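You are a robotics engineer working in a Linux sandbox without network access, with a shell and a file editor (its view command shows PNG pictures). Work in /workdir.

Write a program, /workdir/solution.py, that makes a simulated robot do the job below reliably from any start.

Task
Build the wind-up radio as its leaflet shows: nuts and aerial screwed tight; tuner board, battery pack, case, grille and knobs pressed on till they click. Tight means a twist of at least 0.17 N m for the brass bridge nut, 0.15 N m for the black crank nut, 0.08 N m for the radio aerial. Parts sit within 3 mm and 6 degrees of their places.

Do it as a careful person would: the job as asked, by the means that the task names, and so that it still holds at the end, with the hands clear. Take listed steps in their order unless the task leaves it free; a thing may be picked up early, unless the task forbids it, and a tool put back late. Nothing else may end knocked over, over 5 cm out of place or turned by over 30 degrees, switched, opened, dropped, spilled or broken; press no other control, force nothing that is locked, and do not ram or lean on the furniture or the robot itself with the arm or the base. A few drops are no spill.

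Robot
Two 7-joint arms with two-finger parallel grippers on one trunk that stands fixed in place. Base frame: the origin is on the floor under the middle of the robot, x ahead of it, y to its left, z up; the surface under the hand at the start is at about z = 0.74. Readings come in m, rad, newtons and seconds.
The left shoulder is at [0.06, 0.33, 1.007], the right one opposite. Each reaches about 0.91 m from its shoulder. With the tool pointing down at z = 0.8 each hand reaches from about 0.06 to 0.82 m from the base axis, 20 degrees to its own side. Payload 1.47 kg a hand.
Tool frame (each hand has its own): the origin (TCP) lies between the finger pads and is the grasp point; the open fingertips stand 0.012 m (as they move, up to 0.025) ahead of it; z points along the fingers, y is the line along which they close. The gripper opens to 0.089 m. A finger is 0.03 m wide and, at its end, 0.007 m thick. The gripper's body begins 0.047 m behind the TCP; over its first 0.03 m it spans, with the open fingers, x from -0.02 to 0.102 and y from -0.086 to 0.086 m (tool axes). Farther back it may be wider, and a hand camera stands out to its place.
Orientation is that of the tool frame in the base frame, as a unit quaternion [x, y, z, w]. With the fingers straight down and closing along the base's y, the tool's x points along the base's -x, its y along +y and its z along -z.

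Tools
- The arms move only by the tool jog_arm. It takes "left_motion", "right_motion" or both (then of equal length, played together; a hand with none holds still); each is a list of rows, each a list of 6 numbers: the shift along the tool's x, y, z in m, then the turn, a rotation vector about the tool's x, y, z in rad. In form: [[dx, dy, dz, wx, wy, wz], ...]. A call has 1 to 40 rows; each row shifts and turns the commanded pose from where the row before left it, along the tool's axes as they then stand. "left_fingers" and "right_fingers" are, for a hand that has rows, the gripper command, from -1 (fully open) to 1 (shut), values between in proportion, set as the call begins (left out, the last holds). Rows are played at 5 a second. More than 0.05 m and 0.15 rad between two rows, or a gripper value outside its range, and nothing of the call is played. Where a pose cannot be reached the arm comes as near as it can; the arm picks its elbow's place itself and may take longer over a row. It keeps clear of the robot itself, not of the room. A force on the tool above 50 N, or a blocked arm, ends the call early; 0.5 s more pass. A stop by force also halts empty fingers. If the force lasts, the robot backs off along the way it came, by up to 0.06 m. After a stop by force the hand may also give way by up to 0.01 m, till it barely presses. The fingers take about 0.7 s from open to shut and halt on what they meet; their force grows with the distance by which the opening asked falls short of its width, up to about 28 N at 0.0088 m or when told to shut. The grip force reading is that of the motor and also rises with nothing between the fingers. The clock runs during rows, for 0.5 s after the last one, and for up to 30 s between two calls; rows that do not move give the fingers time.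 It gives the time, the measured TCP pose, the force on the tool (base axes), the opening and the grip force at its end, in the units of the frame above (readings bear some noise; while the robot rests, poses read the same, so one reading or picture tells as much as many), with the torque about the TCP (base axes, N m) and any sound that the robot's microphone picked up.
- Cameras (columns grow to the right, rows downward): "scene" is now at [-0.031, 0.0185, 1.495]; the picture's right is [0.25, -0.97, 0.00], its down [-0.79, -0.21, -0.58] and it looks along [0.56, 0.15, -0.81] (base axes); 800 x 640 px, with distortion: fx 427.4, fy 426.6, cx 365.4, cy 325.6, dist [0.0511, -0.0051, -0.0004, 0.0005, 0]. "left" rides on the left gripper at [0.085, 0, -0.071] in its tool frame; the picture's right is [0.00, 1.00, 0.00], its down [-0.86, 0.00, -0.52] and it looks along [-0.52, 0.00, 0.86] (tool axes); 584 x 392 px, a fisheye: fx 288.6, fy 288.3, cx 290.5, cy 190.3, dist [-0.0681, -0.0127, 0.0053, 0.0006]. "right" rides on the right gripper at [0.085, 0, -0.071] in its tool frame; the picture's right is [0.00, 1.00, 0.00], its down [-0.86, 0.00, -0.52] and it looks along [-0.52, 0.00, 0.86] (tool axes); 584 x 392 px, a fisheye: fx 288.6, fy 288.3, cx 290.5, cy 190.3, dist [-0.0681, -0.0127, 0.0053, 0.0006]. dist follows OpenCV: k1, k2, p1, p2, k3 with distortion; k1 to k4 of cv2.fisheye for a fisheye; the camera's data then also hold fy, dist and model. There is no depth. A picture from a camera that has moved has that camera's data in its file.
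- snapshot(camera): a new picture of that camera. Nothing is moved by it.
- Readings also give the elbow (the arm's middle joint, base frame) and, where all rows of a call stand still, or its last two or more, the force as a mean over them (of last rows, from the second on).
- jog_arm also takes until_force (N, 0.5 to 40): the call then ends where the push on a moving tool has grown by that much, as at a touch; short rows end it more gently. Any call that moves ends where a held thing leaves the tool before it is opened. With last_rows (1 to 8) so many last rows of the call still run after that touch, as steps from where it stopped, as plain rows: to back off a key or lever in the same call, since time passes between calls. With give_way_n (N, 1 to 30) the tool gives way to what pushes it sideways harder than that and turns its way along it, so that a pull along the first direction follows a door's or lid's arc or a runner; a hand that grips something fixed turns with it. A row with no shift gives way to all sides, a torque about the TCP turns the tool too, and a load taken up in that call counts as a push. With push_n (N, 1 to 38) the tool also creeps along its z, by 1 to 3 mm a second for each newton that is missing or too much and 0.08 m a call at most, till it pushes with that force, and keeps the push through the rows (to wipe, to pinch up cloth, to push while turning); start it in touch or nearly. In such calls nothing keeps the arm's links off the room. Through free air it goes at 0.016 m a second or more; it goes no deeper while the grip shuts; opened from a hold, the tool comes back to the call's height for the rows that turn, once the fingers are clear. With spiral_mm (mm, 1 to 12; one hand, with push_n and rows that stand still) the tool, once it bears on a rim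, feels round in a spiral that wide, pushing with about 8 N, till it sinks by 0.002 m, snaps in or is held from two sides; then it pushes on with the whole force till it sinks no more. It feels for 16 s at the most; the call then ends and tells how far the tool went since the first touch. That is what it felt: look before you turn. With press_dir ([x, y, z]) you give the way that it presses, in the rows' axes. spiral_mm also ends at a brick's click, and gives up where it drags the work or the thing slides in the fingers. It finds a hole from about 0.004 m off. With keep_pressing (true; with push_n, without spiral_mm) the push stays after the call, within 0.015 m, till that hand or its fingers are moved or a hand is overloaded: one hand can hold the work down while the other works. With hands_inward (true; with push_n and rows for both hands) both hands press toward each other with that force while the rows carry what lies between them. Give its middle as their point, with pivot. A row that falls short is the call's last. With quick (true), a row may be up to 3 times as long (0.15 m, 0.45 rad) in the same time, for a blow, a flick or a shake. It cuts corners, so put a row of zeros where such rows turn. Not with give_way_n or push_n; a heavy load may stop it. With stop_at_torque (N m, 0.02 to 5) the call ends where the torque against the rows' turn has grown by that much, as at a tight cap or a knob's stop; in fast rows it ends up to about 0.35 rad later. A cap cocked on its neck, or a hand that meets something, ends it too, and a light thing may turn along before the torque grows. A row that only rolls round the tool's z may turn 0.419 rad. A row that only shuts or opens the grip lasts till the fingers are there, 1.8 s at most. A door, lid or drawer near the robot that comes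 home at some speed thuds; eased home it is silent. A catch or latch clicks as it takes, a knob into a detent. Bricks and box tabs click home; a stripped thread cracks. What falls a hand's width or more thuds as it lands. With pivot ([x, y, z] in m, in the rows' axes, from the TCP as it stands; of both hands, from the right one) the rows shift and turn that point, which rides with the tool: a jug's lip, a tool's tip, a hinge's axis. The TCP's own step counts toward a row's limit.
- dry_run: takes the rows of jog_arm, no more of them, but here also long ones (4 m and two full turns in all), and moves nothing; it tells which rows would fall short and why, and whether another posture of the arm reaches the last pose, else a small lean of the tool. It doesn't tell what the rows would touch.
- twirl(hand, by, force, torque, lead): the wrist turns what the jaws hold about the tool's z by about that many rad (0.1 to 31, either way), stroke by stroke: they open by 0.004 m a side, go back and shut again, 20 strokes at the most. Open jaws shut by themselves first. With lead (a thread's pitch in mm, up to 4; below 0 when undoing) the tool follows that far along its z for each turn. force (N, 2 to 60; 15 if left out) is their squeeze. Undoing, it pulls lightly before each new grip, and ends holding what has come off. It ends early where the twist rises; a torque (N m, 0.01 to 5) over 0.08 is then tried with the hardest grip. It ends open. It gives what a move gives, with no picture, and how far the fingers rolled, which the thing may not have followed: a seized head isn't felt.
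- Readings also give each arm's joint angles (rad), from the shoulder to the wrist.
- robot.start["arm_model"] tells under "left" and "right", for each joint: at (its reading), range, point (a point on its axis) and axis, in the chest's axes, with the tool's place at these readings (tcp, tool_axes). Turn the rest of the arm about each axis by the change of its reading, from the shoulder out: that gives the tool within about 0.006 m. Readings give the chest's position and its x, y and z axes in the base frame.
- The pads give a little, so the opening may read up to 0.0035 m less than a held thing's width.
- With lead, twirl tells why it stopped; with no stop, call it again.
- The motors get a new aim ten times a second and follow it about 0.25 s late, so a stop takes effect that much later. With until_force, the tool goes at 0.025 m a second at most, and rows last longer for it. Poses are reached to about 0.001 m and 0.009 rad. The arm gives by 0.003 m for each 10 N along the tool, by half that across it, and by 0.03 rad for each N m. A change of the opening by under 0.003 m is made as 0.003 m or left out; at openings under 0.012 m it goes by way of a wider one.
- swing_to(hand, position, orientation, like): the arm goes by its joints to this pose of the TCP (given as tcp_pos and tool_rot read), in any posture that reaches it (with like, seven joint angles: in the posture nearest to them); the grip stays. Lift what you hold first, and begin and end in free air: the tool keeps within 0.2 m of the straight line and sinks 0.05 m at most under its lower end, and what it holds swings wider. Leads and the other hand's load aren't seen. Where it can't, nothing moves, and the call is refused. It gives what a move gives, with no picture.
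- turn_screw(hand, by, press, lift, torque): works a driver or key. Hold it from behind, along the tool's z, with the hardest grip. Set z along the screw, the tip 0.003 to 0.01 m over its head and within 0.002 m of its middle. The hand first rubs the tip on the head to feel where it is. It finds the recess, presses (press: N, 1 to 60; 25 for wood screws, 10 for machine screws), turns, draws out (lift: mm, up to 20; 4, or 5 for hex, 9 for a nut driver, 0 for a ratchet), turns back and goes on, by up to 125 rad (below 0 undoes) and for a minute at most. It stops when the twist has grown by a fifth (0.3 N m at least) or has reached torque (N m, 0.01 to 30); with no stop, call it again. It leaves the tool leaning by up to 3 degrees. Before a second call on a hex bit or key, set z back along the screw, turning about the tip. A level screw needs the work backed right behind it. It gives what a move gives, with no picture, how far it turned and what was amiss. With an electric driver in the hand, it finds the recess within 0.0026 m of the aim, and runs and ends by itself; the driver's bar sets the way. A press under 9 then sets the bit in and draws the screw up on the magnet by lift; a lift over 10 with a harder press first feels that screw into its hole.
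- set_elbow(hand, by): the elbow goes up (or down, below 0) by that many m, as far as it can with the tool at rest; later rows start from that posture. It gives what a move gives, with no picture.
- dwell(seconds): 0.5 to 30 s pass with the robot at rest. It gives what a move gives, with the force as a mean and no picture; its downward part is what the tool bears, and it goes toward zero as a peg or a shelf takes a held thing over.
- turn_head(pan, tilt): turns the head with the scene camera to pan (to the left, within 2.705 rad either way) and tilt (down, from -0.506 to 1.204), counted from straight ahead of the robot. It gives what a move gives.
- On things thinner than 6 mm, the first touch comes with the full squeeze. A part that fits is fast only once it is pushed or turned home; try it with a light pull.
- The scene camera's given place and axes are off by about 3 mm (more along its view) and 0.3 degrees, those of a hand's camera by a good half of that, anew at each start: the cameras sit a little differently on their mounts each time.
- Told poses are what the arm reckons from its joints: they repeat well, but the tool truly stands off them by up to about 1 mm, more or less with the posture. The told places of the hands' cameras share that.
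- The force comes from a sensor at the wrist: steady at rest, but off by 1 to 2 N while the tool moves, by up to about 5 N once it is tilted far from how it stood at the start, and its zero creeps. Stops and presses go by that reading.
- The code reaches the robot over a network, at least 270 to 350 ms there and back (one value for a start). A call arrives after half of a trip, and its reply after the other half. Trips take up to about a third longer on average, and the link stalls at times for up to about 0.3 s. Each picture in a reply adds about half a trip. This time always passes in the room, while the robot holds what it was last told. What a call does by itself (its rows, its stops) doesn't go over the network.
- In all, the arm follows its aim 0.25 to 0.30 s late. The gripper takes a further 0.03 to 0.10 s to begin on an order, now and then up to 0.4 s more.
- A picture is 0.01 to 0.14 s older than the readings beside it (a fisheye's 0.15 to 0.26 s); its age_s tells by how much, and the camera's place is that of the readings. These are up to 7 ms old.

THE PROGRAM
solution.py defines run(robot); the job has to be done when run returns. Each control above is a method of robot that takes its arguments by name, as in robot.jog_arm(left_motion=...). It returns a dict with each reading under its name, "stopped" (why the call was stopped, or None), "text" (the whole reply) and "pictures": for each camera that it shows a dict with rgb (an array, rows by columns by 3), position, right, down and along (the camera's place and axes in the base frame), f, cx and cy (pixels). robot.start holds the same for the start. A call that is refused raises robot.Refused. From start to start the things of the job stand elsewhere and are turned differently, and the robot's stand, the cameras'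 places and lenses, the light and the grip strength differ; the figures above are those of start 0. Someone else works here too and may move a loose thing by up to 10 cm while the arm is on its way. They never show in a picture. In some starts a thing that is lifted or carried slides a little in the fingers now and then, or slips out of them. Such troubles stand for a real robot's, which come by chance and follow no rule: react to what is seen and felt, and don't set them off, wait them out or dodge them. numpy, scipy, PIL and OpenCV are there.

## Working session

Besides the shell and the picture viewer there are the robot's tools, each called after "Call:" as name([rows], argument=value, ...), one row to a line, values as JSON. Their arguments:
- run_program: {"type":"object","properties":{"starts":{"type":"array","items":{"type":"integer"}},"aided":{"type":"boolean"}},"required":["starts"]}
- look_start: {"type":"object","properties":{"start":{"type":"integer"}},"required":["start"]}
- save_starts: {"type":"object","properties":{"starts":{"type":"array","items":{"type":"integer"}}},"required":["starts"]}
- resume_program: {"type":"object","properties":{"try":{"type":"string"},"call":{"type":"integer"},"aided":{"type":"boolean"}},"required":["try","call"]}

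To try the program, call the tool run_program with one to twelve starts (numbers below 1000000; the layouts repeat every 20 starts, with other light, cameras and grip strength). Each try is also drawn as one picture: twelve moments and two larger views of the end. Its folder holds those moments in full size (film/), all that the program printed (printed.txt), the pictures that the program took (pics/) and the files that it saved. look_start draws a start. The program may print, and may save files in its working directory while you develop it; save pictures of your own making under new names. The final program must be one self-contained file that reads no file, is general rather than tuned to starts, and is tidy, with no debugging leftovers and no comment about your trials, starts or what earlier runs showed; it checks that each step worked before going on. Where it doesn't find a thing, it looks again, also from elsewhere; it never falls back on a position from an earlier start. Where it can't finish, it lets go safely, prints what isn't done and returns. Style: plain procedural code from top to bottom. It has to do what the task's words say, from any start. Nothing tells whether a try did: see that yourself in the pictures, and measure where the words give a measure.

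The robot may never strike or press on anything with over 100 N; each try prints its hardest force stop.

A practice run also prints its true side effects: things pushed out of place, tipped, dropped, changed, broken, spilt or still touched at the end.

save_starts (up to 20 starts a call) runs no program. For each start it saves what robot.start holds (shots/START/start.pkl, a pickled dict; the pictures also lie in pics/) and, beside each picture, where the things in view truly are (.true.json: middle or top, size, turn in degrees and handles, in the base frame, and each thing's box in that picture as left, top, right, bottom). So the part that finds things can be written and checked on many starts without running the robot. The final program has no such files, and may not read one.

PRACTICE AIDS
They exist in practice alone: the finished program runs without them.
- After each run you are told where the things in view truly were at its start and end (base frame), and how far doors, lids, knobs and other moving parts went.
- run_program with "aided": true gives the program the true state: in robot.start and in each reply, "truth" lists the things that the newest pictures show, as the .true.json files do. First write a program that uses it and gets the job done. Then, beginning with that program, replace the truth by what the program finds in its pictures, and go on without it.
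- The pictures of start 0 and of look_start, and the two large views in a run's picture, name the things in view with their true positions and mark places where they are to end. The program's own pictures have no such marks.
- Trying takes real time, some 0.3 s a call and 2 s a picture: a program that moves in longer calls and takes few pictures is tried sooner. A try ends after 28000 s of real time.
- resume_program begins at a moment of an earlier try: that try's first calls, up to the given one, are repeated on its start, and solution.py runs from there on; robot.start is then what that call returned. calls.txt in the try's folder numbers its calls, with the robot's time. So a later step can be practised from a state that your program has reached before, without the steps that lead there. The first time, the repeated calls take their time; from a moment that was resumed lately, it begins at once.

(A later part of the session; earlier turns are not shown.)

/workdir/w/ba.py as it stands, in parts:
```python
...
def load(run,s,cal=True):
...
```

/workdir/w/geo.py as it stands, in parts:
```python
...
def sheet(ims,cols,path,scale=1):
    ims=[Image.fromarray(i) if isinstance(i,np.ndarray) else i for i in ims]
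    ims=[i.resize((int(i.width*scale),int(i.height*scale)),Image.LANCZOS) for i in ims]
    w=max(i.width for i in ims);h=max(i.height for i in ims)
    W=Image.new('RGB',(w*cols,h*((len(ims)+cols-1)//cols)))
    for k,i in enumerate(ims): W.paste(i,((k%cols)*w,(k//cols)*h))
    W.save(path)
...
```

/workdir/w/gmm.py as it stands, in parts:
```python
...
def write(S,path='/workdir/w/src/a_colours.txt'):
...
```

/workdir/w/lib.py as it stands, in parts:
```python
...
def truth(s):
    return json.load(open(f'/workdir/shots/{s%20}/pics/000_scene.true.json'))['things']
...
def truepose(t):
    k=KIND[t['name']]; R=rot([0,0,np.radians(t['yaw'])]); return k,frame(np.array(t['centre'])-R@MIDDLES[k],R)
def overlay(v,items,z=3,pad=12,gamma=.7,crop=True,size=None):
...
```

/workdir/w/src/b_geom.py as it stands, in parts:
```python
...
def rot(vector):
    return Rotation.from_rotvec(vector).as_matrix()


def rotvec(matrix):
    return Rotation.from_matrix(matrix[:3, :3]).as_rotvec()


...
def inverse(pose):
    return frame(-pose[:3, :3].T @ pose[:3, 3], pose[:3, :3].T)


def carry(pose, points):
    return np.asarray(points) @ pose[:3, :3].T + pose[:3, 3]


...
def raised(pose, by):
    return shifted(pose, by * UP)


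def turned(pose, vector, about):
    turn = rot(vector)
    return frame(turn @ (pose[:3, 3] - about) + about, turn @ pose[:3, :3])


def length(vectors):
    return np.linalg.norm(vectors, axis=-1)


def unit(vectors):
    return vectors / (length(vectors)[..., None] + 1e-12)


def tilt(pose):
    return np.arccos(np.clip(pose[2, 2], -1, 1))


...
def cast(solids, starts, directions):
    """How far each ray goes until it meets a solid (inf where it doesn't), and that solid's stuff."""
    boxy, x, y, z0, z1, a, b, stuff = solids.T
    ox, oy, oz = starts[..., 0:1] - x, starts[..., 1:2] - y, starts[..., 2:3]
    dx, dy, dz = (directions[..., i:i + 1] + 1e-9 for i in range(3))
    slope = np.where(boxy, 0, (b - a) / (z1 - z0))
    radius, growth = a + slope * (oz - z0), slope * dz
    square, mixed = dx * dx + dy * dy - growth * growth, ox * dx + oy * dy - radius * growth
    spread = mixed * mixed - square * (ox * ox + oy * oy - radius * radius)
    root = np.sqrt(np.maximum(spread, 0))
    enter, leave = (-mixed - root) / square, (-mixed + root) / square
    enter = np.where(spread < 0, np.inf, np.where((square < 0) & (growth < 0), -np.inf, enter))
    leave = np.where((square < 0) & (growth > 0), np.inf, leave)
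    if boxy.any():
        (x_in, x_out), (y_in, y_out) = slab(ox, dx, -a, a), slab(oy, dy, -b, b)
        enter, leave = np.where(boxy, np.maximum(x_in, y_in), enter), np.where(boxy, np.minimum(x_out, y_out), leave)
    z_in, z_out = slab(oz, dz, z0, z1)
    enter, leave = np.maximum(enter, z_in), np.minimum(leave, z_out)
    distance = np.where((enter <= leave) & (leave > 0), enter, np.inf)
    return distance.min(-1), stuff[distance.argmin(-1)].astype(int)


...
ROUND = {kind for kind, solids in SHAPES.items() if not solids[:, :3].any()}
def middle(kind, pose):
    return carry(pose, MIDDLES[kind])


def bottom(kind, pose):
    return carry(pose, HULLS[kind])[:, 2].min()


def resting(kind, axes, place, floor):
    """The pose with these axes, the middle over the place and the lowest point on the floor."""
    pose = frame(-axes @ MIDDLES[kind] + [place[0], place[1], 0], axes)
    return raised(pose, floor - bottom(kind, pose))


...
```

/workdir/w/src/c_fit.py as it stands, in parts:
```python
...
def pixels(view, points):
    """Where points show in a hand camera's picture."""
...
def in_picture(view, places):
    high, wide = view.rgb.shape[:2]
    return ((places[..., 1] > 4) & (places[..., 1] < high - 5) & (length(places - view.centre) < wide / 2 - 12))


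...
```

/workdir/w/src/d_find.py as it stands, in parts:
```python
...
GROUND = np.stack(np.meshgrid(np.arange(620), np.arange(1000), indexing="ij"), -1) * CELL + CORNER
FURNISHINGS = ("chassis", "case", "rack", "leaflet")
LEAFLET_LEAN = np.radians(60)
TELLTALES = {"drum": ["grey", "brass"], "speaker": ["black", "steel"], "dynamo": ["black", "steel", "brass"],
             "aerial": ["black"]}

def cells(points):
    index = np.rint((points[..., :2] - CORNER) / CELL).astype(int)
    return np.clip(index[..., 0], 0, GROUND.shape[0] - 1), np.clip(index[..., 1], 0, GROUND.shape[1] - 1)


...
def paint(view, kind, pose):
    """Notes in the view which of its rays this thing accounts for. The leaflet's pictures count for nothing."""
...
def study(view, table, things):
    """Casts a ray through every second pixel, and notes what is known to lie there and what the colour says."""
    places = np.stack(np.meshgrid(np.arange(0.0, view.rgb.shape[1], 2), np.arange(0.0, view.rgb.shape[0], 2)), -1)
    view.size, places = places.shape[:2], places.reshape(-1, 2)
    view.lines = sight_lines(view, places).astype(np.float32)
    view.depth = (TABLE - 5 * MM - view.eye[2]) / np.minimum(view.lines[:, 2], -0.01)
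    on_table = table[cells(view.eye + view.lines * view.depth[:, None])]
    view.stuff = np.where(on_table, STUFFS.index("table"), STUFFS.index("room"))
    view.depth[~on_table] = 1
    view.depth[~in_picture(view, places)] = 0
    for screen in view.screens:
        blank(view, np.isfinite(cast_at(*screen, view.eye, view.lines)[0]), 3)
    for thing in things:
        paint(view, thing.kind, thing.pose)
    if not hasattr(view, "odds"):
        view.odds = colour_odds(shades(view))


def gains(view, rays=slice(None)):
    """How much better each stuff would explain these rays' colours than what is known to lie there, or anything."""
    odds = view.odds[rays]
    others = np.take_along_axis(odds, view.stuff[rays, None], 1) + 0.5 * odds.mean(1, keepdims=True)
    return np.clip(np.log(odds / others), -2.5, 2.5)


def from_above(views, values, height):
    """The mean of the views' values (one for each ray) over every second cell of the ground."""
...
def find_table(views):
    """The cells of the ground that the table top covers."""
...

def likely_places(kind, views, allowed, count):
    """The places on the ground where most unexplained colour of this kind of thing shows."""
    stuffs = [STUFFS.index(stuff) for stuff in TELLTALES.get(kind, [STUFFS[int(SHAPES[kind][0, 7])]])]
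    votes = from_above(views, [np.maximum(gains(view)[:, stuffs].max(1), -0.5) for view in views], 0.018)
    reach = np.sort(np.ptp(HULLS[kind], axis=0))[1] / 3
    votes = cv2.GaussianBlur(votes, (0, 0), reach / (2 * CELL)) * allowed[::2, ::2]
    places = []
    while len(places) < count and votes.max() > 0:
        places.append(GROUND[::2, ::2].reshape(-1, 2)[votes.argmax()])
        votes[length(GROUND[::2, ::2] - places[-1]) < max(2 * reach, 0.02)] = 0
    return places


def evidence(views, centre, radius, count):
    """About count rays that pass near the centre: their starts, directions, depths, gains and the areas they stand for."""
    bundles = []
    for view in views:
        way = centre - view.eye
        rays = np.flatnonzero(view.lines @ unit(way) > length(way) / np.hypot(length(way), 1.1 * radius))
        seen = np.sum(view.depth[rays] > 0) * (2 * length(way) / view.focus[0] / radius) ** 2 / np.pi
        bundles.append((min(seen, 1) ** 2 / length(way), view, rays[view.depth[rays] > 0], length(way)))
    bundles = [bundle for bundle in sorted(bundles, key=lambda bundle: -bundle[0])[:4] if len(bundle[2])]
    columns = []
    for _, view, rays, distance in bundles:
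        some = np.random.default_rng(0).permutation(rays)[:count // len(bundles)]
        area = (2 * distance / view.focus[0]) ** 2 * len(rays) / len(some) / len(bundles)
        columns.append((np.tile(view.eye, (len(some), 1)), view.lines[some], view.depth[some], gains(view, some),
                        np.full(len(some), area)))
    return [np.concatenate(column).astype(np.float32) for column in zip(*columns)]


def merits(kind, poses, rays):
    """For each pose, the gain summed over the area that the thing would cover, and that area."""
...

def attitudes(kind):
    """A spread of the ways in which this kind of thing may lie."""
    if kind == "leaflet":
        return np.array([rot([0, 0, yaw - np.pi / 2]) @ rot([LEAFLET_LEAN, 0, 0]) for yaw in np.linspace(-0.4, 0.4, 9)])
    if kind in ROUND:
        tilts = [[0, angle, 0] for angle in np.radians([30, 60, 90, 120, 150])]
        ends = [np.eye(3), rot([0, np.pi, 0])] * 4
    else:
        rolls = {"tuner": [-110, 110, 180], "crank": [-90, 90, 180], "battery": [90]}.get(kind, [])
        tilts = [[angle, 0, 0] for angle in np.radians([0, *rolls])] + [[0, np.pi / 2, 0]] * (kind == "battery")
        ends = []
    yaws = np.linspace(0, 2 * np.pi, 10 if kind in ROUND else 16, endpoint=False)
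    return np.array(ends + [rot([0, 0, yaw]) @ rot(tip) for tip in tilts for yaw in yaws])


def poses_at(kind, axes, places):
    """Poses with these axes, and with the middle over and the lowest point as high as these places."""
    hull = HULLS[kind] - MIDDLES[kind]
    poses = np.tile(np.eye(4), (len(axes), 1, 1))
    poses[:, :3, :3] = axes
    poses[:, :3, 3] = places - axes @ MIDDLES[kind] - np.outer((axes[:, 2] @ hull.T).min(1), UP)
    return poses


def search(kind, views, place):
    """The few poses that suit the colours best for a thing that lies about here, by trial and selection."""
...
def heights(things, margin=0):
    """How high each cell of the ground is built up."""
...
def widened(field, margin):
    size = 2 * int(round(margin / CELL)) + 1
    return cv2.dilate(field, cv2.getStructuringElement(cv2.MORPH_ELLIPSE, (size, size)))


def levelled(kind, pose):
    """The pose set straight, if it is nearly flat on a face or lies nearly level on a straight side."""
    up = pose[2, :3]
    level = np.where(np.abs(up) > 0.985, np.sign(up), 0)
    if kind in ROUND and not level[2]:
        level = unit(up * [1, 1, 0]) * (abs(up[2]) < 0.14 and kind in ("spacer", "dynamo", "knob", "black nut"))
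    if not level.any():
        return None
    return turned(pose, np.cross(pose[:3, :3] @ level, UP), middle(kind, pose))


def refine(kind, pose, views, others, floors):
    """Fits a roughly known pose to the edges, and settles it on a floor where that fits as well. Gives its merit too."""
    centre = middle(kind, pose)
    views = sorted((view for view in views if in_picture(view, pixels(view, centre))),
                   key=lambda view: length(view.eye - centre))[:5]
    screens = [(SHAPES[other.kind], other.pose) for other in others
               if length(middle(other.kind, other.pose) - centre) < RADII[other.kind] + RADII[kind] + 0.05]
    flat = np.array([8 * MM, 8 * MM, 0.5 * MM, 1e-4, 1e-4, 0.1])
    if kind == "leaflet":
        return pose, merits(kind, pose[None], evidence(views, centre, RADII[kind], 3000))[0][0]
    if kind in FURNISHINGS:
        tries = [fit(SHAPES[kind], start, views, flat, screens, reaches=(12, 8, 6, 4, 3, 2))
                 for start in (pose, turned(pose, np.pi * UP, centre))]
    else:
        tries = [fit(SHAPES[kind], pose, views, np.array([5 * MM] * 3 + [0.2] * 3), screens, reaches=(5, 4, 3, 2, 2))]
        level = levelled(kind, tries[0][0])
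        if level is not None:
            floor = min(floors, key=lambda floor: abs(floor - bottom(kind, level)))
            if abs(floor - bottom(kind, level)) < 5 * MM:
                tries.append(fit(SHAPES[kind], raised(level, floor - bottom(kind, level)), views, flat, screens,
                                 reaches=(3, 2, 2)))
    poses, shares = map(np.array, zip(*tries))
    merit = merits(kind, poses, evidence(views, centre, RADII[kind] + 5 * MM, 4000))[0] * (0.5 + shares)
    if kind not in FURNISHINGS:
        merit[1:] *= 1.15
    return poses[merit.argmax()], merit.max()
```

View /workdir/w/a.png

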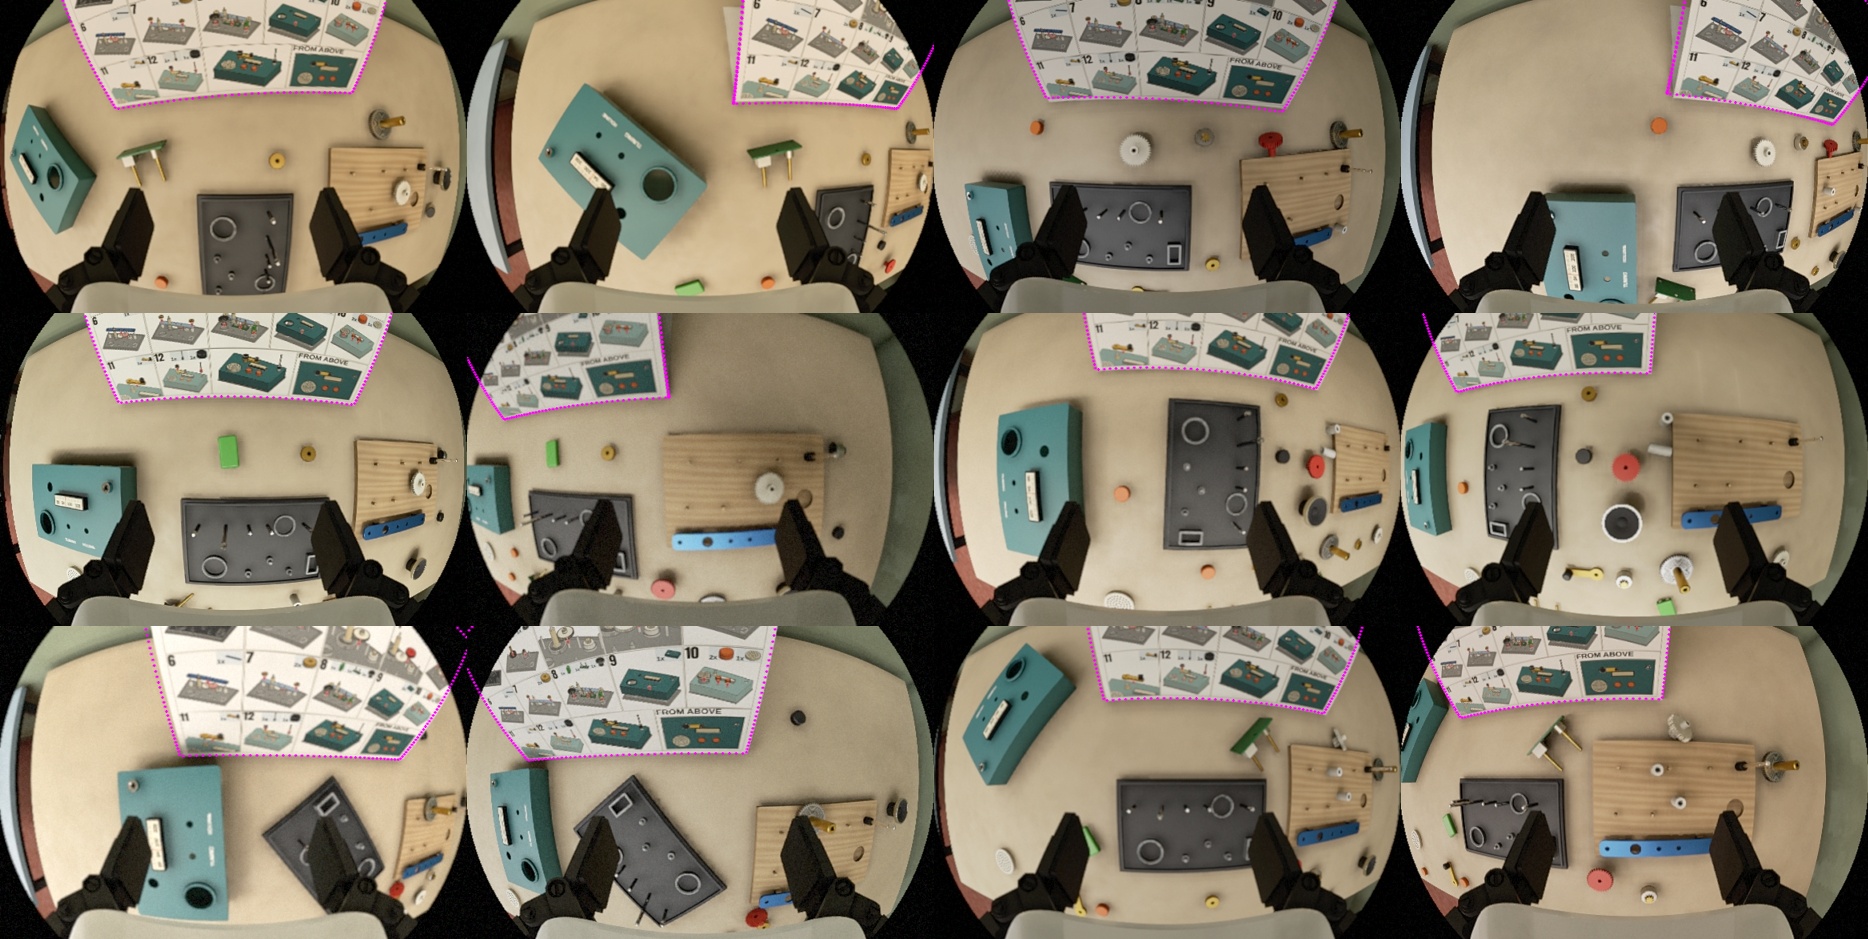

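```bash
cd /workdir/w; python - <<'E'
import re
s=open('src/d_find.py').read()
i=s.index('def refine(')
s=s[:i]+'''def refine(kind, pose, views, others, floors):
    """Fits a roughly known pose to the edges, and settles it on a floor where that fits as well.

    Gives the thing, with its merit and the share of its edges that were found."""
    centre = middle(kind, pose)
    views = sorted((view for view in views if in_picture(view, pixels(view, centre))),
                   key=lambda view: length(view.eye - centre))[:5]
    screens = [(SHAPES[other.kind], other.pose) for other in others
               if length(middle(other.kind, other.pose) - centre) < RADII[other.kind] + RADII[kind] + 0.05]
    flat = np.array([8 * MM, 8 * MM, 0.5 * MM, 1e-4, 1e-4, 0.1])
    starts = [pose] + [turned(pose, np.pi * pose[:3, axis], centre) for axis in TWINS.get(kind, [])]
    if kind == "leaflet" or not views:
        tries = [(pose, 0.0, 1)]
    elif kind in FURNISHINGS:
        tries = [(*fit(SHAPES[kind], start, views, flat, screens, reaches=(12, 8, 6, 4, 3, 2)), 1) for start in starts]
    else:
        tries = []
        for start in starts:
            tries.append((*fit(SHAPES[kind], start, views, np.array([5 * MM] * 3 + [0.2] * 3), screens), 1))
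            level = levelled(kind, tries[-1][0])
            floor = None if level is None else min(floors, key=lambda floor: abs(floor - bottom(kind, level)))
            if floor and abs(floor - bottom(kind, level)) < 6 * MM:
                level = raised(level, floor - bottom(kind, level))
                tries.append((*fit(SHAPES[kind], level, views, flat, screens, reaches=(3, 2, 2)), 1.2))
    poses, shares, bonus = map(np.array, zip(*tries))
    gain, area = merits(kind, poses, evidence(views, centre, RADII[kind] + 5 * MM, 4000))
    merit = gain * (0.25 + shares) * bonus
    best = merit.argmax()
    return SimpleNamespace(kind=kind, pose=poses[best], merit=merit[best], share=shares[best],
                           colour=gain[best] / (area[best] + 1e-9))


def find(kind, views, allowed, others):
    """The best that the views offer for a thing of this kind within the allowed ground, or None."""
    floor = heights([other for other in others if other.kind == "rack"])
    trials = [search(kind, views, np.append(place, floor[cells(place)]))
              for place in likely_places(kind, views, allowed, 2 if kind in FURNISHINGS else 3)]
    trials = [trial for trial in sorted(trials, key=lambda trial: -trial[1]) if trial[1] > 0]
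    poses = [pose for rank, (poses, merit) in enumerate(trials) if merit > trials[0][1] / 2
             for pose in poses[:1 if rank or kind in FURNISHINGS else 3]]
    found = [refine(kind, pose, views, others, FLOORS) for pose in poses]
    return max(found, key=lambda thing: thing.merit, default=None)
'''
s=s.replace('''TELLTALES =''','''FLOORS = (TABLE, TABLE + 14.3 * MM, TABLE + 26 * MM)
TWINS = {"chassis": [2], "case": [2], "rack": [2], "bridge": [2], "battery": [0]}
TELLTALES =''')
s=s.replace('''    return [np.concatenate(column).astype(np.float32) for column in zip(*columns)]''','''    return [np.concatenate(column).astype(np.float32) for column in zip(*columns)]''')
open('src/d_find.py','w').write(s)
E
cat > t6.py <<'E'
from ba import *
ims=[]
ORDER=['leaflet','case','chassis','rack','bridge','battery','tuner','red gear','knob','knob','crank','speaker','drum','grille','cream gear','dynamo','brass nut','brass nut','spacer','spacer','black nut','aerial']
for s in map(int,sys.argv[1:]):
    V=[v for v in load('005',s) if v.tag=='survey']; t00=time.time()
    table=find_table(V)
    for v in V: study(v,table,[])
    allowed=widened(np.uint8(table),.02); T=[(truepose(t)[0],t) for t in truth(s)]; found=[]
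    for k in ORDER:
        t0=time.time(); f=find(k,V,allowed,found)
        if f is None: print(s,k,'NONE'); continue
        found.append(f); P=f.pose
        for v in V: paint(v,k,P)
        if k=='leaflet':
            L=carry(inverse(resting(k,rot([0,0,np.arctan2(P[1,0],P[0,0])]),P[:3,3],0)),np.insert(GROUND,2,0,-1))
            allowed*=~((abs(L[...,0])<.235)&(L[...,1]>-.085))
        ts=[t for kk,t in T if kk==k]; e=''; bad=not ts and (tilt(P)>.01) and k!='leaflet'
        if ts: t=min(ts,key=lambda t:length(middle(k,P)-t['centre'])); e=((middle(k,P)-t['centre'])*1e3).round(),t['tilt']; bad=length(e[0])>2.5 or abs(np.degrees(tilt(P))-t['tilt'])>4 or (k not in ROUND and t['tilt']==0 and length(rotvec(P@inverse(truepose(t)[1])))>.05)
        if bad or len(sys.argv)==2: print(s,k,round(f.merit*1e6),'q %.2f sh %.2f'%(f.colour,f.share),'tilt %d'%np.degrees(tilt(P)),*e,'%.1fs'%(time.time()-t0),'BAD'*bool(bad))
    print(s,'took',time.time()-t00); pickle.dump(found,open(f'/tmp/found{s}.pkl','wb'))
    ims+=[overlay(V[i],[(SHAPES[f.kind],f.pose) for f in found],z=1.5,crop=False)[:500] for i in (2,6)]
sheet(ims[:4],2,'a.png')
E
export OMP_NUM_THREADS=1 OPENBLAS_NUM_THREADS=1; (python t6.py 0 1 2 4 6 8 > /tmp/o1 2>&1 &  python t6.py 10 12 13 15 16 18 > /tmp/o2 2>&1; wait); cat /tmp/o1 /tmp/o2
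```

```text
/workdir/w/src/b_geom.py:67: RuntimeWarning: invalid value encountered in divide
  enter, leave = (-mixed - root) / square, (-mixed + root) / square
/workdir/w/src/b_geom.py:67: RuntimeWarning: divide by zero encountered in divide
  enter, leave = (-mixed - root) / square, (-mixed + root) / square
0 tuner NONE
0 knob 674 q 1.41 sh 0.65 tilt 19 0.4s BAD
0 dynamo 550 q 1.51 sh 0.32 tilt 130 [ 263. 1156.    3.] 128 0.3s BAD
0 spacer 417 q 1.05 sh 0.49 tilt 109 [-10. 674.  -4.] 0 0.3s BAD
0 spacer 277 q 1.07 sh 0.25 tilt 78 [ 30. 677.  -6.] 0 0.3s BAD
0 black nut 716 q 1.67 sh 0.52 tilt 90 0.2s BAD
0 aerial 328 q 1.28 sh 0.25 tilt 148 0.6s BAD
0 took 21.593241930007935
1 tuner 1423 q 1.30 sh 0.10 tilt 122 [ 598. -823.   24.] 109 1.5s BAD
1 dynamo 465 q 1.54 sh 0.19 tilt 122 [117. 837.   1.] 0 0.4s BAD
1 brass nut 348 q 1.18 sh 0.50 tilt 83 [-3. -4.  1.] 0 0.5s BAD
1 spacer 321 q 1.38 sh 0.23 tilt 70 [ 469. -194.  -23.] 0 0.3s BAD
1 spacer 659 q 1.51 sh 0.59 tilt 179 [-0. -1.  1.] 0 0.4s BAD
1 black nut 395 q 1.65 sh 0.14 tilt 89 0.3s BAD
1 aerial 371 q 1.03 sh 0.29 tilt 93 0.9s BAD
1 took 22.712206840515137
2 tuner 21 q 0.06 sh 0.11 tilt 149 [ 582. -813.   18.] 109 0.9s BAD
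2 knob 579 q 1.28 sh 0.66 tilt 76 0.3s BAD
2 drum 2174 q 1.79 sh 0.31 tilt 130 [409. 926.  -3.] 0 0.9s BAD
2 dynamo 483 q 1.20 sh 0.17 tilt 179 [290. 287.   2.] 90 0.4s BAD
2 brass nut 78 q 0.36 sh 0.43 tilt 90 [ 62. -97.  17.] 0 0.5s BAD
2 spacer 242 q 0.95 sh 0.16 tilt 89 [ 300. -581.    5.] 0 0.5s BAD
2 spacer 423 q 1.36 sh 0.25 tilt 89 [ 557. -582.   -9.] 0 0.5s BAD
2 black nut 464 q 1.58 sh 0.22 tilt 90 0.3s BAD
2 aerial 277 q 1.00 sh 0.23 tilt 151 0.9s BAD
2 took 22.91766595840454
4 tuner 0 q 0.00 sh 0.00 tilt 6 [ 707. -627.   29.] 90 0.2s BAD
4 speaker 990 q 1.14 sh 0.17 tilt 55 [249. 797.  -1.] 0 0.6s BAD
4 dynamo 698 q 1.62 sh 0.22 tilt 179 [104.   7.  14.] 0 0.6s BAD
4 spacer 637 q 1.30 sh 0.74 tilt 179 [0. 0. 1.] 0 0.6s BAD
4 black nut 448 q 1.55 sh 0.29 tilt 43 0.3s BAD
4 aerial 276 q 0.94 sh 0.12 tilt 179 0.8s BAD
4 took 22.351044416427612
6 tuner 0 q 0.00 sh 0.00 tilt 4 [ 649. -204.    2.] 0 0.4s BAD
6 knob 496 q 1.33 sh 0.72 tilt 10 0.4s BAD
6 drum 1135 q 1.15 sh 0.19 tilt 112 [191. 970. -29.] 0 0.8s BAD
6 grille 2277 q 1.35 sh 0.45 tilt 26 [-1.  1. 10.] 0 0.5s BAD
6 dynamo 583 q 1.11 sh 0.32 tilt 0 [191.  91.  14.] 0 0.7s BAD
6 brass nut 491 q 1.82 sh 0.47 tilt 57 [-2.  1.  1.] 0 0.5s BAD
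6 spacer 159 q 0.76 sh 0.33 tilt 129 [ 52. 204.  -7.] 0 0.4s BAD
6 black nut 304 q 1.30 sh 0.43 tilt 78 0.4s BAD
6 aerial 298 q 1.01 sh 0.23 tilt 102 1.2s BAD
6 took 21.374601364135742
8 tuner 741 q 0.69 sh 0.41 tilt 107 [-1. -1.  5.] 109 1.3s BAD
8 knob 755 q 1.68 sh 0.70 tilt 37 0.3s BAD
8 cream gear 1175 q 1.44 sh 0.57 tilt 46 [-2.  0.  2.] 46 0.6s BAD
8 dynamo 457 q 1.47 sh 0.28 tilt 139 [327. 936.  -6.] 0 0.4s BAD
8 brass nut 722 q 1.55 sh 0.76 tilt 14 [-1.  1.  1.] 0 0.5s BAD
8 spacer 295 q 1.96 sh 0.37 tilt 89 [124. 122. -23.] 0 0.6s BAD
8 spacer 770 q 1.53 sh 0.77 tilt 179 [-0.  1.  1.] 0 0.5s BAD
8 black nut 380 q 1.77 sh 0.14 tilt 16 0.2s BAD
8 aerial 273 q 0.61 sh 0.38 tilt 95 0.6s BAD
8 took 22.85329580307007
10 tuner 2850 q 1.50 sh 0.70 tilt 109 [-0.  2. -2.] 109 1.2s BAD
10 drum 2377 q 2.08 sh 0.28 tilt 123 [ 232. 1202.  -14.] 0 0.6s BAD
10 grille 3988 q 1.63 sh 0.73 tilt 0 [-0.  3. -1.] 0 0.6s BAD
10 dynamo 670 q 1.35 sh 0.41 tilt 16 [-133. -251.   -3.] 0 0.5s BAD
10 brass nut 851 q 1.95 sh 0.68 tilt 10 [-1.  1.  0.] 0 0.6s BAD
10 brass nut 820 q 2.13 sh 0.67 tilt 19 [1. 2. 2.] 0 0.6s BAD
10 black nut 482 q 1.97 sh 0.27 tilt 90 0.2s BAD
10 took 23.837148666381836
12 red gear 1635 q 1.85 sh 0.54 tilt 11 [3. 1. 0.] 0 0.7s BAD
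12 speaker 2028 q 1.49 sh 0.37 tilt 169 [ 3. -3.  5.] 0 0.6s BAD
12 dynamo 544 q 1.71 sh 0.25 tilt 123 [410. 927.  -5.] 0 0.4s BAD
12 brass nut 756 q 1.99 sh 0.62 tilt 15 [-3.  1.  2.] 0 0.6s BAD
12 brass nut 838 q 1.85 sh 0.75 tilt 12 [-1.  3.  2.] 0 0.6s BAD
12 spacer 381 q 1.12 sh 0.49 tilt 150 [-3. -0.  4.] 0 0.3s BAD
12 black nut 409 q 1.27 sh 0.23 tilt 89 0.3s BAD
12 aerial 328 q 1.22 sh 0.19 tilt 20 0.8s BAD
12 took 22.01611828804016
13 tuner 2887 q 1.78 sh 0.70 tilt 115 [-1. -0.  3.] 116 2.9s BAD
13 speaker 989 q 1.14 sh 0.18 tilt 33 [ 228. 1081.   -6.] 0 0.5s BAD
13 dynamo 706 q 1.47 sh 0.26 tilt 179 [89. 14. 14.] 0 0.6s BAD
13 brass nut 216 q 1.14 sh 0.42 tilt 76 [ 1. -4.  3.] 0 0.5s BAD
13 spacer 233 q 0.80 sh 0.33 tilt 58 [371. 180. -18.] 0 0.4s BAD
13 spacer 581 q 1.14 sh 0.81 tilt 179 [-1. -0.  1.] 0 0.5s BAD
13 black nut 240 q 1.03 sh 0.19 tilt 157 0.3s BAD
13 aerial 211 q 0.80 sh 0.27 tilt 30 0.9s BAD
13 took 24.250367164611816
15 battery 1946 q 1.85 sh 0.51 tilt 90 [0. 3. 1.] 90 1.2s BAD
15 cream gear 46 q 0.15 sh 0.21 tilt 45 [-56. 816.  11.] 46 0.4s BAD
15 dynamo 442 q 1.37 sh 0.35 tilt 151 [190. 752.  -3.] 0 0.4s BAD
15 brass nut 538 q 1.96 sh 0.39 tilt 120 [-0. -1.  2.] 0 0.6s BAD
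15 brass nut 528 q 1.74 sh 0.44 tilt 154 [1. 2. 3.] 0 0.6s BAD
15 spacer 458 q 1.20 sh 0.61 tilt 179 [1. 1. 1.] 0 0.5s BAD
15 spacer 81 q 0.32 sh 0.36 tilt 114 [-168. -363.   -8.] 0 0.3s BAD
15 black nut 366 q 0.95 sh 0.35 tilt 89 0.3s BAD
15 aerial 324 q 0.91 sh 0.24 tilt 20 1.0s BAD
15 took 22.117371320724487
16 knob 783 q 1.56 sh 0.77 tilt 179 0.4s BAD
16 drum 1149 q 1.07 sh 0.26 tilt 121 [481. 899. -16.] 0 0.7s BAD
16 grille 2063 q 1.25 sh 0.54 tilt 22 [-0.  0. 10.] 0 0.5s BAD
16 dynamo 727 q 1.74 sh 0.39 tilt 127 [208. 839.   1.] 0 0.3s BAD
16 spacer 300 q 1.14 sh 0.28 tilt 55 [403. 283.  -2.] 0 0.3s BAD
16 spacer 606 q 1.27 sh 0.72 tilt 179 [-0. -0.  1.] 0 0.6s BAD
16 black nut 486 q 1.88 sh 0.18 tilt 89 0.3s BAD
16 aerial 136 q 0.47 sh 0.24 tilt 34 0.8s BAD
16 took 21.499391794204712
18 dynamo 382 q 1.15 sh 0.30 tilt 140 [432. 900. -14.] 0 0.4s BAD
18 brass nut 693 q 1.98 sh 0.76 tilt 11 [ 1. -1.  1.] 0 0.5s BAD
18 brass nut 415 q 1.32 sh 0.59 tilt 135 [ 3. -3.  8.] 0 0.4s BAD
18 spacer 732 q 1.70 sh 0.79 tilt 179 [-0. -0.  1.] 0 0.5s BAD
18 aerial 258 q 0.98 sh 0.20 tilt 58 1.0s BAD
18 took 21.098798751831055
```

```bash
cd /workdir/w; cat > t9.py <<'E'
from ba import *
ims=[]
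for s in map(int,sys.argv[1:]):
    V=[v for v in load('005',s) if v.tag=='survey']; table=find_table(V); found=pickle.load(open(f'/tmp/found{s}.pkl','rb'))
    for v in V: study(v,table,[])
    ch=[from_above(V,[cv2.GaussianBlur(v.rgb,(0,0),.8)[::2,::2,c].ravel() for v in V],.01) for c in range(3)]
    im=np.uint8(np.clip(np.stack(ch,-1),0,1)*255); im=cv2.resize(im,None,fx=2,fy=2)
    cv2.drawContours(im,cv2.findContours(np.uint8(table),0,1)[0],-1,(0,255,255),1)
    for f in found:
        i,j=cells(carry(f.pose,HULLS[f.kind])); im[i,j]=(255,0,255)
    im=np.ascontiguousarray(im[::-1,::-1])
    for f in found:
        i,j=cells(middle(f.kind,f.pose)); cv2.putText(im,f.kind,(1000-j+8,620-i),0,.4,(0,0,255),1)
    ims.append(im[40:500,60:900])
sheet(ims,2,'a.png')
E
python t9.py 0 1 2 4 6 15
```

```text
(no output)
```

View /workdir/w/a.png

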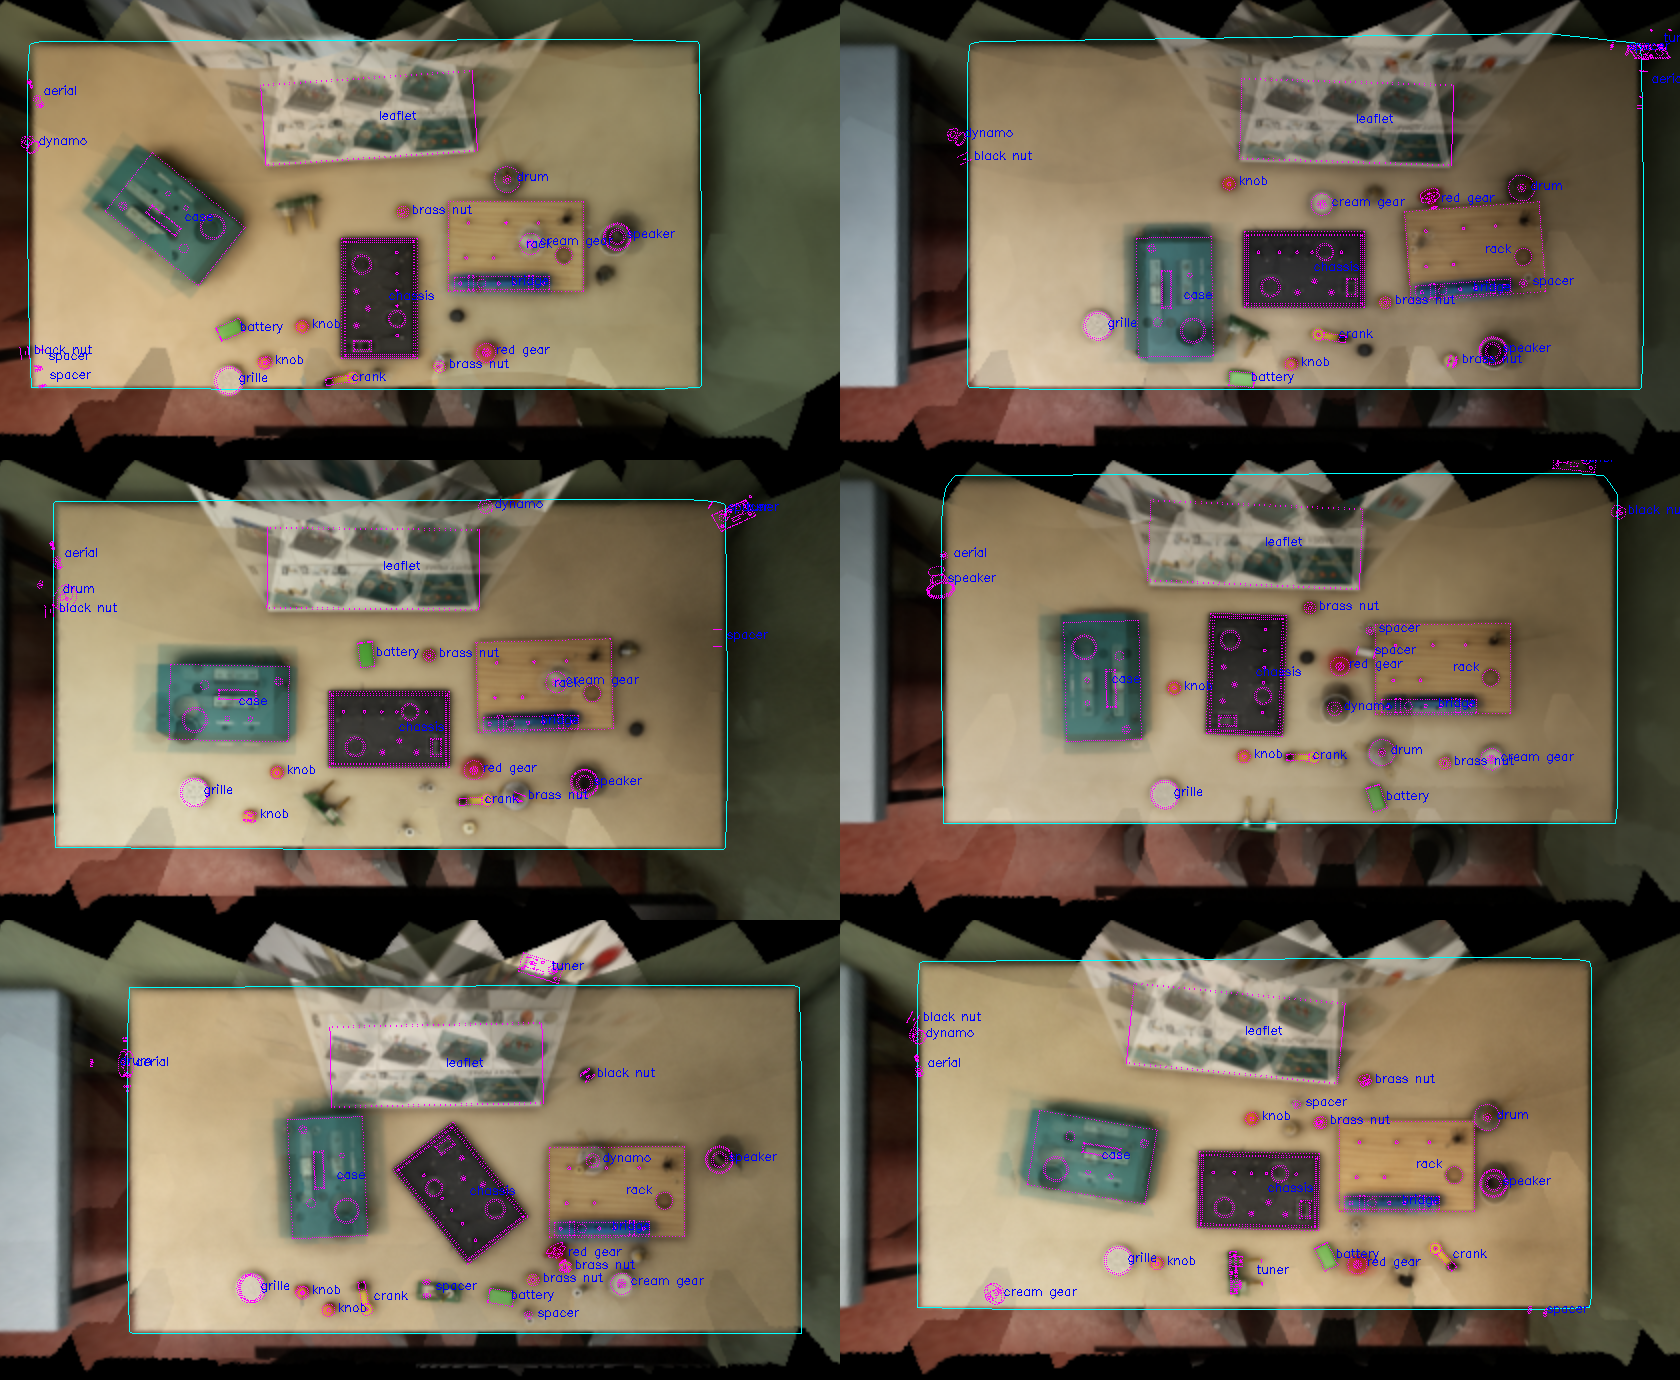

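```bash
cd /workdir/w; python - <<'E'
s=open('src/d_find.py').read()
def rep(a,b):
    global s
    assert a in s,a
    s=s.replace(a,b)
rep('''"aerial": ["black"]}''','''"aerial": ["black"], "tuner": ["green", "white"]}
# The ways in which a thing rests on a flat top, as turns in degrees about its x and y.
RESTS = {"dynamo": [(0, 90), (0, 128), (0, 180)], "red gear": [(0, 64), (0, 180)], "drum": [(0, 105)],
         "cream gear": [(0, 46), (0, 125), (0, 180)], "spacer": [(0, 90)], "speaker": [(0, 74), (0, 180)],
         "knob": [(0, 90), (0, 180)], "brass nut": [(0, 90), (0, 180)], "black nut": [(0, 90), (0, 180)],
         "grille": [(0, 180)], "aerial": [(0, 93)], "crank": [(90, 0), (-90, 0), (0, 160)],
         "tuner": [(109, 0), (-109, 0), (0, 90), (0, -90)], "battery": [(0, 90), (90, 0), (0, 180)], "bridge": [(90, 0)]}''')
rep('''    on_table = table[cells(view.eye + view.lines * view.depth[:, None])]
    view.stuff = np.where(on_table, STUFFS.index("table"), STUFFS.index("room"))
    view.depth[~on_table] = 1
''','''    on_table = table[cells(view.eye + view.lines * view.depth[:, None])]
    view.stuff = np.where(on_table, STUFFS.index("table"), STUFFS.index("room"))
    view.depth[~on_table] = 1
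''')
rep("np.maximum(gains(view)[:, stuffs].max(1), -0.5)","np.maximum(gains(view)[:, stuffs].max(1), -0.1)")
i=s.index('def attitudes('); j=s.index('def poses_at')
s=s[:i]+'''def rests(kind):
    return rot(np.radians([(x, y, 0) for x, y in [(0, 0), *RESTS.get(kind, [])]]))


def attitudes(kind):
    """A spread of the ways in which this kind of thing may lie."""
    if kind == "leaflet":
        return np.array([rot([0, 0, yaw - np.pi / 2]) @ rot([LEAFLET_LEAN, 0, 0]) for yaw in np.linspace(-0.4, 0.4, 9)])
    return np.array([rot([0, 0, yaw]) @ rest for rest in rests(kind) for yaw in np.linspace(
        0, 2 * np.pi, 4 if kind in ROUND and abs(rest[2, 2]) > 0.99 else 16, endpoint=False)])


'''+s[j:]
i=s.index('def levelled('); j=s.index('def refine')
s=s[:i]+'''def settled(kind, pose, floors):
    """The pose tipped into the nearest ways of resting, each set on the nearest floor."""
    ups = rests(kind)[:, 2]
    if kind in ROUND:
        ups = ups @ rot([0, 0, np.arctan2(pose[2, 1], pose[2, 0]) + np.pi]).T
    nearness = ups @ pose[2, :3] + 0.3 * (np.arange(len(ups)) == 0)
    poses = []
    for up in ups[np.argsort(-nearness)[:2]]:
        axis = np.cross(pose[:3, :3] @ up, UP)
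        angle = np.arctan2(length(axis), up @ pose[2, :3])
        if angle < 1.2:
            level = turned(pose, unit(axis) * angle, middle(kind, pose))
            poses.append(raised(level, min(np.subtract(floors, bottom(kind, level)), key=abs)))
    return poses


'''+s[j:]
rep('''            level = levelled(kind, tries[-1][0])
            floor = None if level is None else min(floors, key=lambda floor: abs(floor - bottom(kind, level)))
            if floor and abs(floor - bottom(kind, level)) < 6 * MM:
                level = raised(level, floor - bottom(kind, level))
                tries.append((*fit(SHAPES[kind], level, views, flat, screens, reaches=(3, 2, 2)), 1.2))
''','''            for level in settled(kind, tries[-1][0], floors):
                tries.append((*fit(SHAPES[kind], level, views, flat, screens, reaches=(4, 3, 2, 2)),
                              1.3 if tilt(level) < 0.01 else 1.15))
''')
rep('''    found = [refine(kind, pose, views, others, FLOORS) for pose in poses]''','''    found = [refine(kind, pose, views, others, floors_near(kind, pose, others)) for pose in poses]''')
rep('''def find(kind''','''def floors_near(kind, pose, others):
    """The heights on which a thing that lies about so may rest: the table, or the rack's top, rails or holes."""
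    for rack in others:
        if rack.kind == "rack" and (np.abs(carry(inverse(rack.pose), middle(kind, pose)))[:2] < [0.135, 0.09]).all():
            return TABLE + MM * np.array({"bridge": [26, 14.3], "speaker": [14.3, 5], "aerial": [14.3, 5]}.get(kind, [14.3]))
    return [TABLE]


def find(kind''')
rep('''FLOORS = (TABLE, TABLE + 14.3 * MM, TABLE + 26 * MM)
''','')
rep('''def likely_places(''','''def open_ground(table, leaflet):
    """Where on the ground loose things are looked for: not at the table's far edges, nor behind the leaflet."""
    rows, columns = np.nonzero(table)
    allowed = np.zeros_like(table)
    allowed[max(rows.min() - 10, 0):rows.max() - 30, columns.min() + 12:columns.max() - 30] = True
    if leaflet:
        across, along = np.moveaxis((GROUND - leaflet.pose[:2, 3]) @ unit(leaflet.pose[:2, :2].T).T, -1, 0)
        allowed &= (np.abs(across) > 0.225 + np.maximum(along, 0) / 2) | (along < -0.085)
    return allowed


def likely_places(''')
open('src/d_find.py','w').write(s)
s=open('t6.py').read()
i=s.index("        if k=='leaflet':"); j=s.index("        ts=")
s=s[:i]+"        if k=='leaflet': allowed=open_ground(table,f)\n"+s[j:]
s=s.replace("allowed=widened(np.uint8(table),.02)","allowed=table")
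s=s.replace("abs(np.degrees(tilt(P))-t['tilt'])>4","abs(np.degrees(tilt(P))-t['tilt'])%(176 if k=='spacer' else 999)>5").replace(">2.5 or",">3.5 or")
open('t6.py','w').write(s)
s=open('src/b_geom.py').read()
rep("square, mixed = dx * dx + dy * dy - growth * growth,","square, mixed = dx * dx + dy * dy - growth * growth + 1e-12,")
open('src/b_geom.py','w').write(s)
E
cat > all6.sh <<'E'
export OMP_NUM_THREADS=1 OPENBLAS_NUM_THREADS=1; (python t6.py 0 1 2 4 6 8 > /tmp/o1 2>&1 &  python t6.py 10 12 13 15 16 18 > /tmp/o2 2>&1; wait); cat /tmp/o1 /tmp/o2
E
bash all6.sh
```

```text
0 tuner NONE
0 spacer 344 q 0.87 sh 0.50 tilt 117 [323. 175.   6.] 0 0.5s BAD
0 black nut 250 q 0.87 sh 0.28 tilt 89 0.4s BAD
0 aerial 91 q 0.74 sh 0.13 tilt 114 1.4s BAD
0 took 25.676952600479126
1 brass nut 378 q 1.25 sh 0.53 tilt 75 [ 0. -3.  1.] 0 0.6s BAD
1 black nut 279 q 0.59 sh 0.65 tilt 70 0.6s BAD
1 aerial 58 q 0.19 sh 0.28 tilt 93 1.4s BAD
1 took 26.423091650009155
2 tuner NONE
2 knob 569 q 1.33 sh 0.62 tilt 76 0.6s BAD
2 brass nut 160 q 0.69 sh 0.50 tilt 72 [ 1. -3. -0.] 0 0.6s BAD
2 spacer 190 q 0.97 sh 0.14 tilt 94 [ 306. -581.    4.] 0 0.6s BAD
2 black nut 260 q 1.05 sh 0.27 tilt 90 0.4s BAD
2 aerial 150 q 0.63 sh 0.18 tilt 93 1.2s BAD
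2 took 25.281124114990234
4 tuner NONE
4 dynamo 249 q 0.79 sh 0.20 tilt 164 [-137. -181.   -3.] 0 0.6s BAD
4 aerial 108 q 0.64 sh 0.10 tilt 18 1.4s BAD
4 took 25.85237765312195
6 tuner 49 q 0.31 sh 0.16 tilt 90 [443. 206.  11.] 0 2.2s BAD
6 dynamo 357 q 0.76 sh 0.66 tilt 140 [371. 101. -17.] 0 0.6s BAD
6 spacer 225 q 0.63 sh 0.67 tilt 97 [ 48. 203.  -9.] 0 0.6s BAD
6 black nut 79 q 1.03 sh 0.27 tilt 179 0.6s BAD
6 aerial -12 q -0.22 sh 0.16 tilt 6 1.3s BAD
6 took 25.425564289093018
8 dynamo 443 q 1.12 sh 0.17 tilt 127 [-130.  188.   -1.] 0 0.5s BAD
8 black nut 245 q 1.10 sh 0.11 tilt 89 0.5s BAD
8 aerial 118 q 0.74 sh 0.15 tilt 19 1.1s BAD
8 took 24.994453191757202
10 dynamo 316 q 1.48 sh 0.24 tilt 127 [191.   1.  -1.] 0 0.6s BAD
10 brass nut 667 q 1.88 sh 0.44 tilt 180 [1. 1. 0.] 0 0.7s BAD
10 black nut 465 q 0.99 sh 0.57 tilt 179 0.6s BAD
10 aerial 89 q 0.62 sh 0.14 tilt 54 1.8s BAD
10 took 27.164820909500122
12 dynamo 119 q 0.43 sh 0.16 tilt 127 [-68. 222.  -1.] 0 0.6s BAD
12 spacer 425 q 1.15 sh 0.42 tilt 0 [-4. -3.  1.] 0 0.6s BAD
12 black nut 191 q 1.14 sh 0.05 tilt 90 0.5s BAD
12 aerial 28 q 0.33 sh 0.12 tilt 19 1.0s BAD
12 took 25.417227745056152
13 dynamo 314 q 0.63 sh 0.42 tilt 117 [-12.  18.  -9.] 0 0.7s BAD
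13 brass nut 332 q 1.05 sh 0.45 tilt 89 [-2. -3.  4.] 0 0.6s BAD
13 spacer 171 q 0.56 sh 0.44 tilt 90 [ 10. -80.  -9.] 0 0.6s BAD
13 black nut 118 q 0.53 sh 0.62 tilt 68 0.4s BAD
13 aerial -68 q -0.45 sh 0.28 tilt 33 1.3s BAD
13 took 25.05947971343994
15 cream gear 35 q 0.11 sh 0.18 tilt 0 [442. 135.   1.] 46 0.6s BAD
15 dynamo 91 q 0.29 sh 0.28 tilt 90 [-301. -233.   -2.] 0 0.8s BAD
15 black nut 138 q 0.56 sh 0.39 tilt 64 0.5s BAD
15 aerial 63 q 0.38 sh 0.15 tilt 127 1.3s BAD
15 took 24.9714195728302
16 tuner 1353 q 1.11 sh 0.50 tilt 109 [1. 0. 7.] 109 3.0s BAD
16 dynamo 174 q 0.50 sh 0.16 tilt 89 [-447. -458.   -2.] 0 0.5s BAD
16 black nut 204 q 1.13 sh 0.30 tilt 89 0.5s BAD
16 aerial 40 q 0.14 sh 0.22 tilt 57 1.4s BAD
16 took 25.64013671875
18 dynamo 401 q 0.69 sh 0.62 tilt 134 [  25. -174.  -14.] 0 0.6s BAD
18 brass nut 393 q 1.40 sh 0.53 tilt 108 [1. 2. 5.] 0 0.4s BAD
18 black nut 98 q 0.42 sh 0.34 tilt 94 0.4s BAD
18 aerial -37 q -0.24 sh 0.17 tilt 20 1.4s BAD
18 took 25.45033550262451
```

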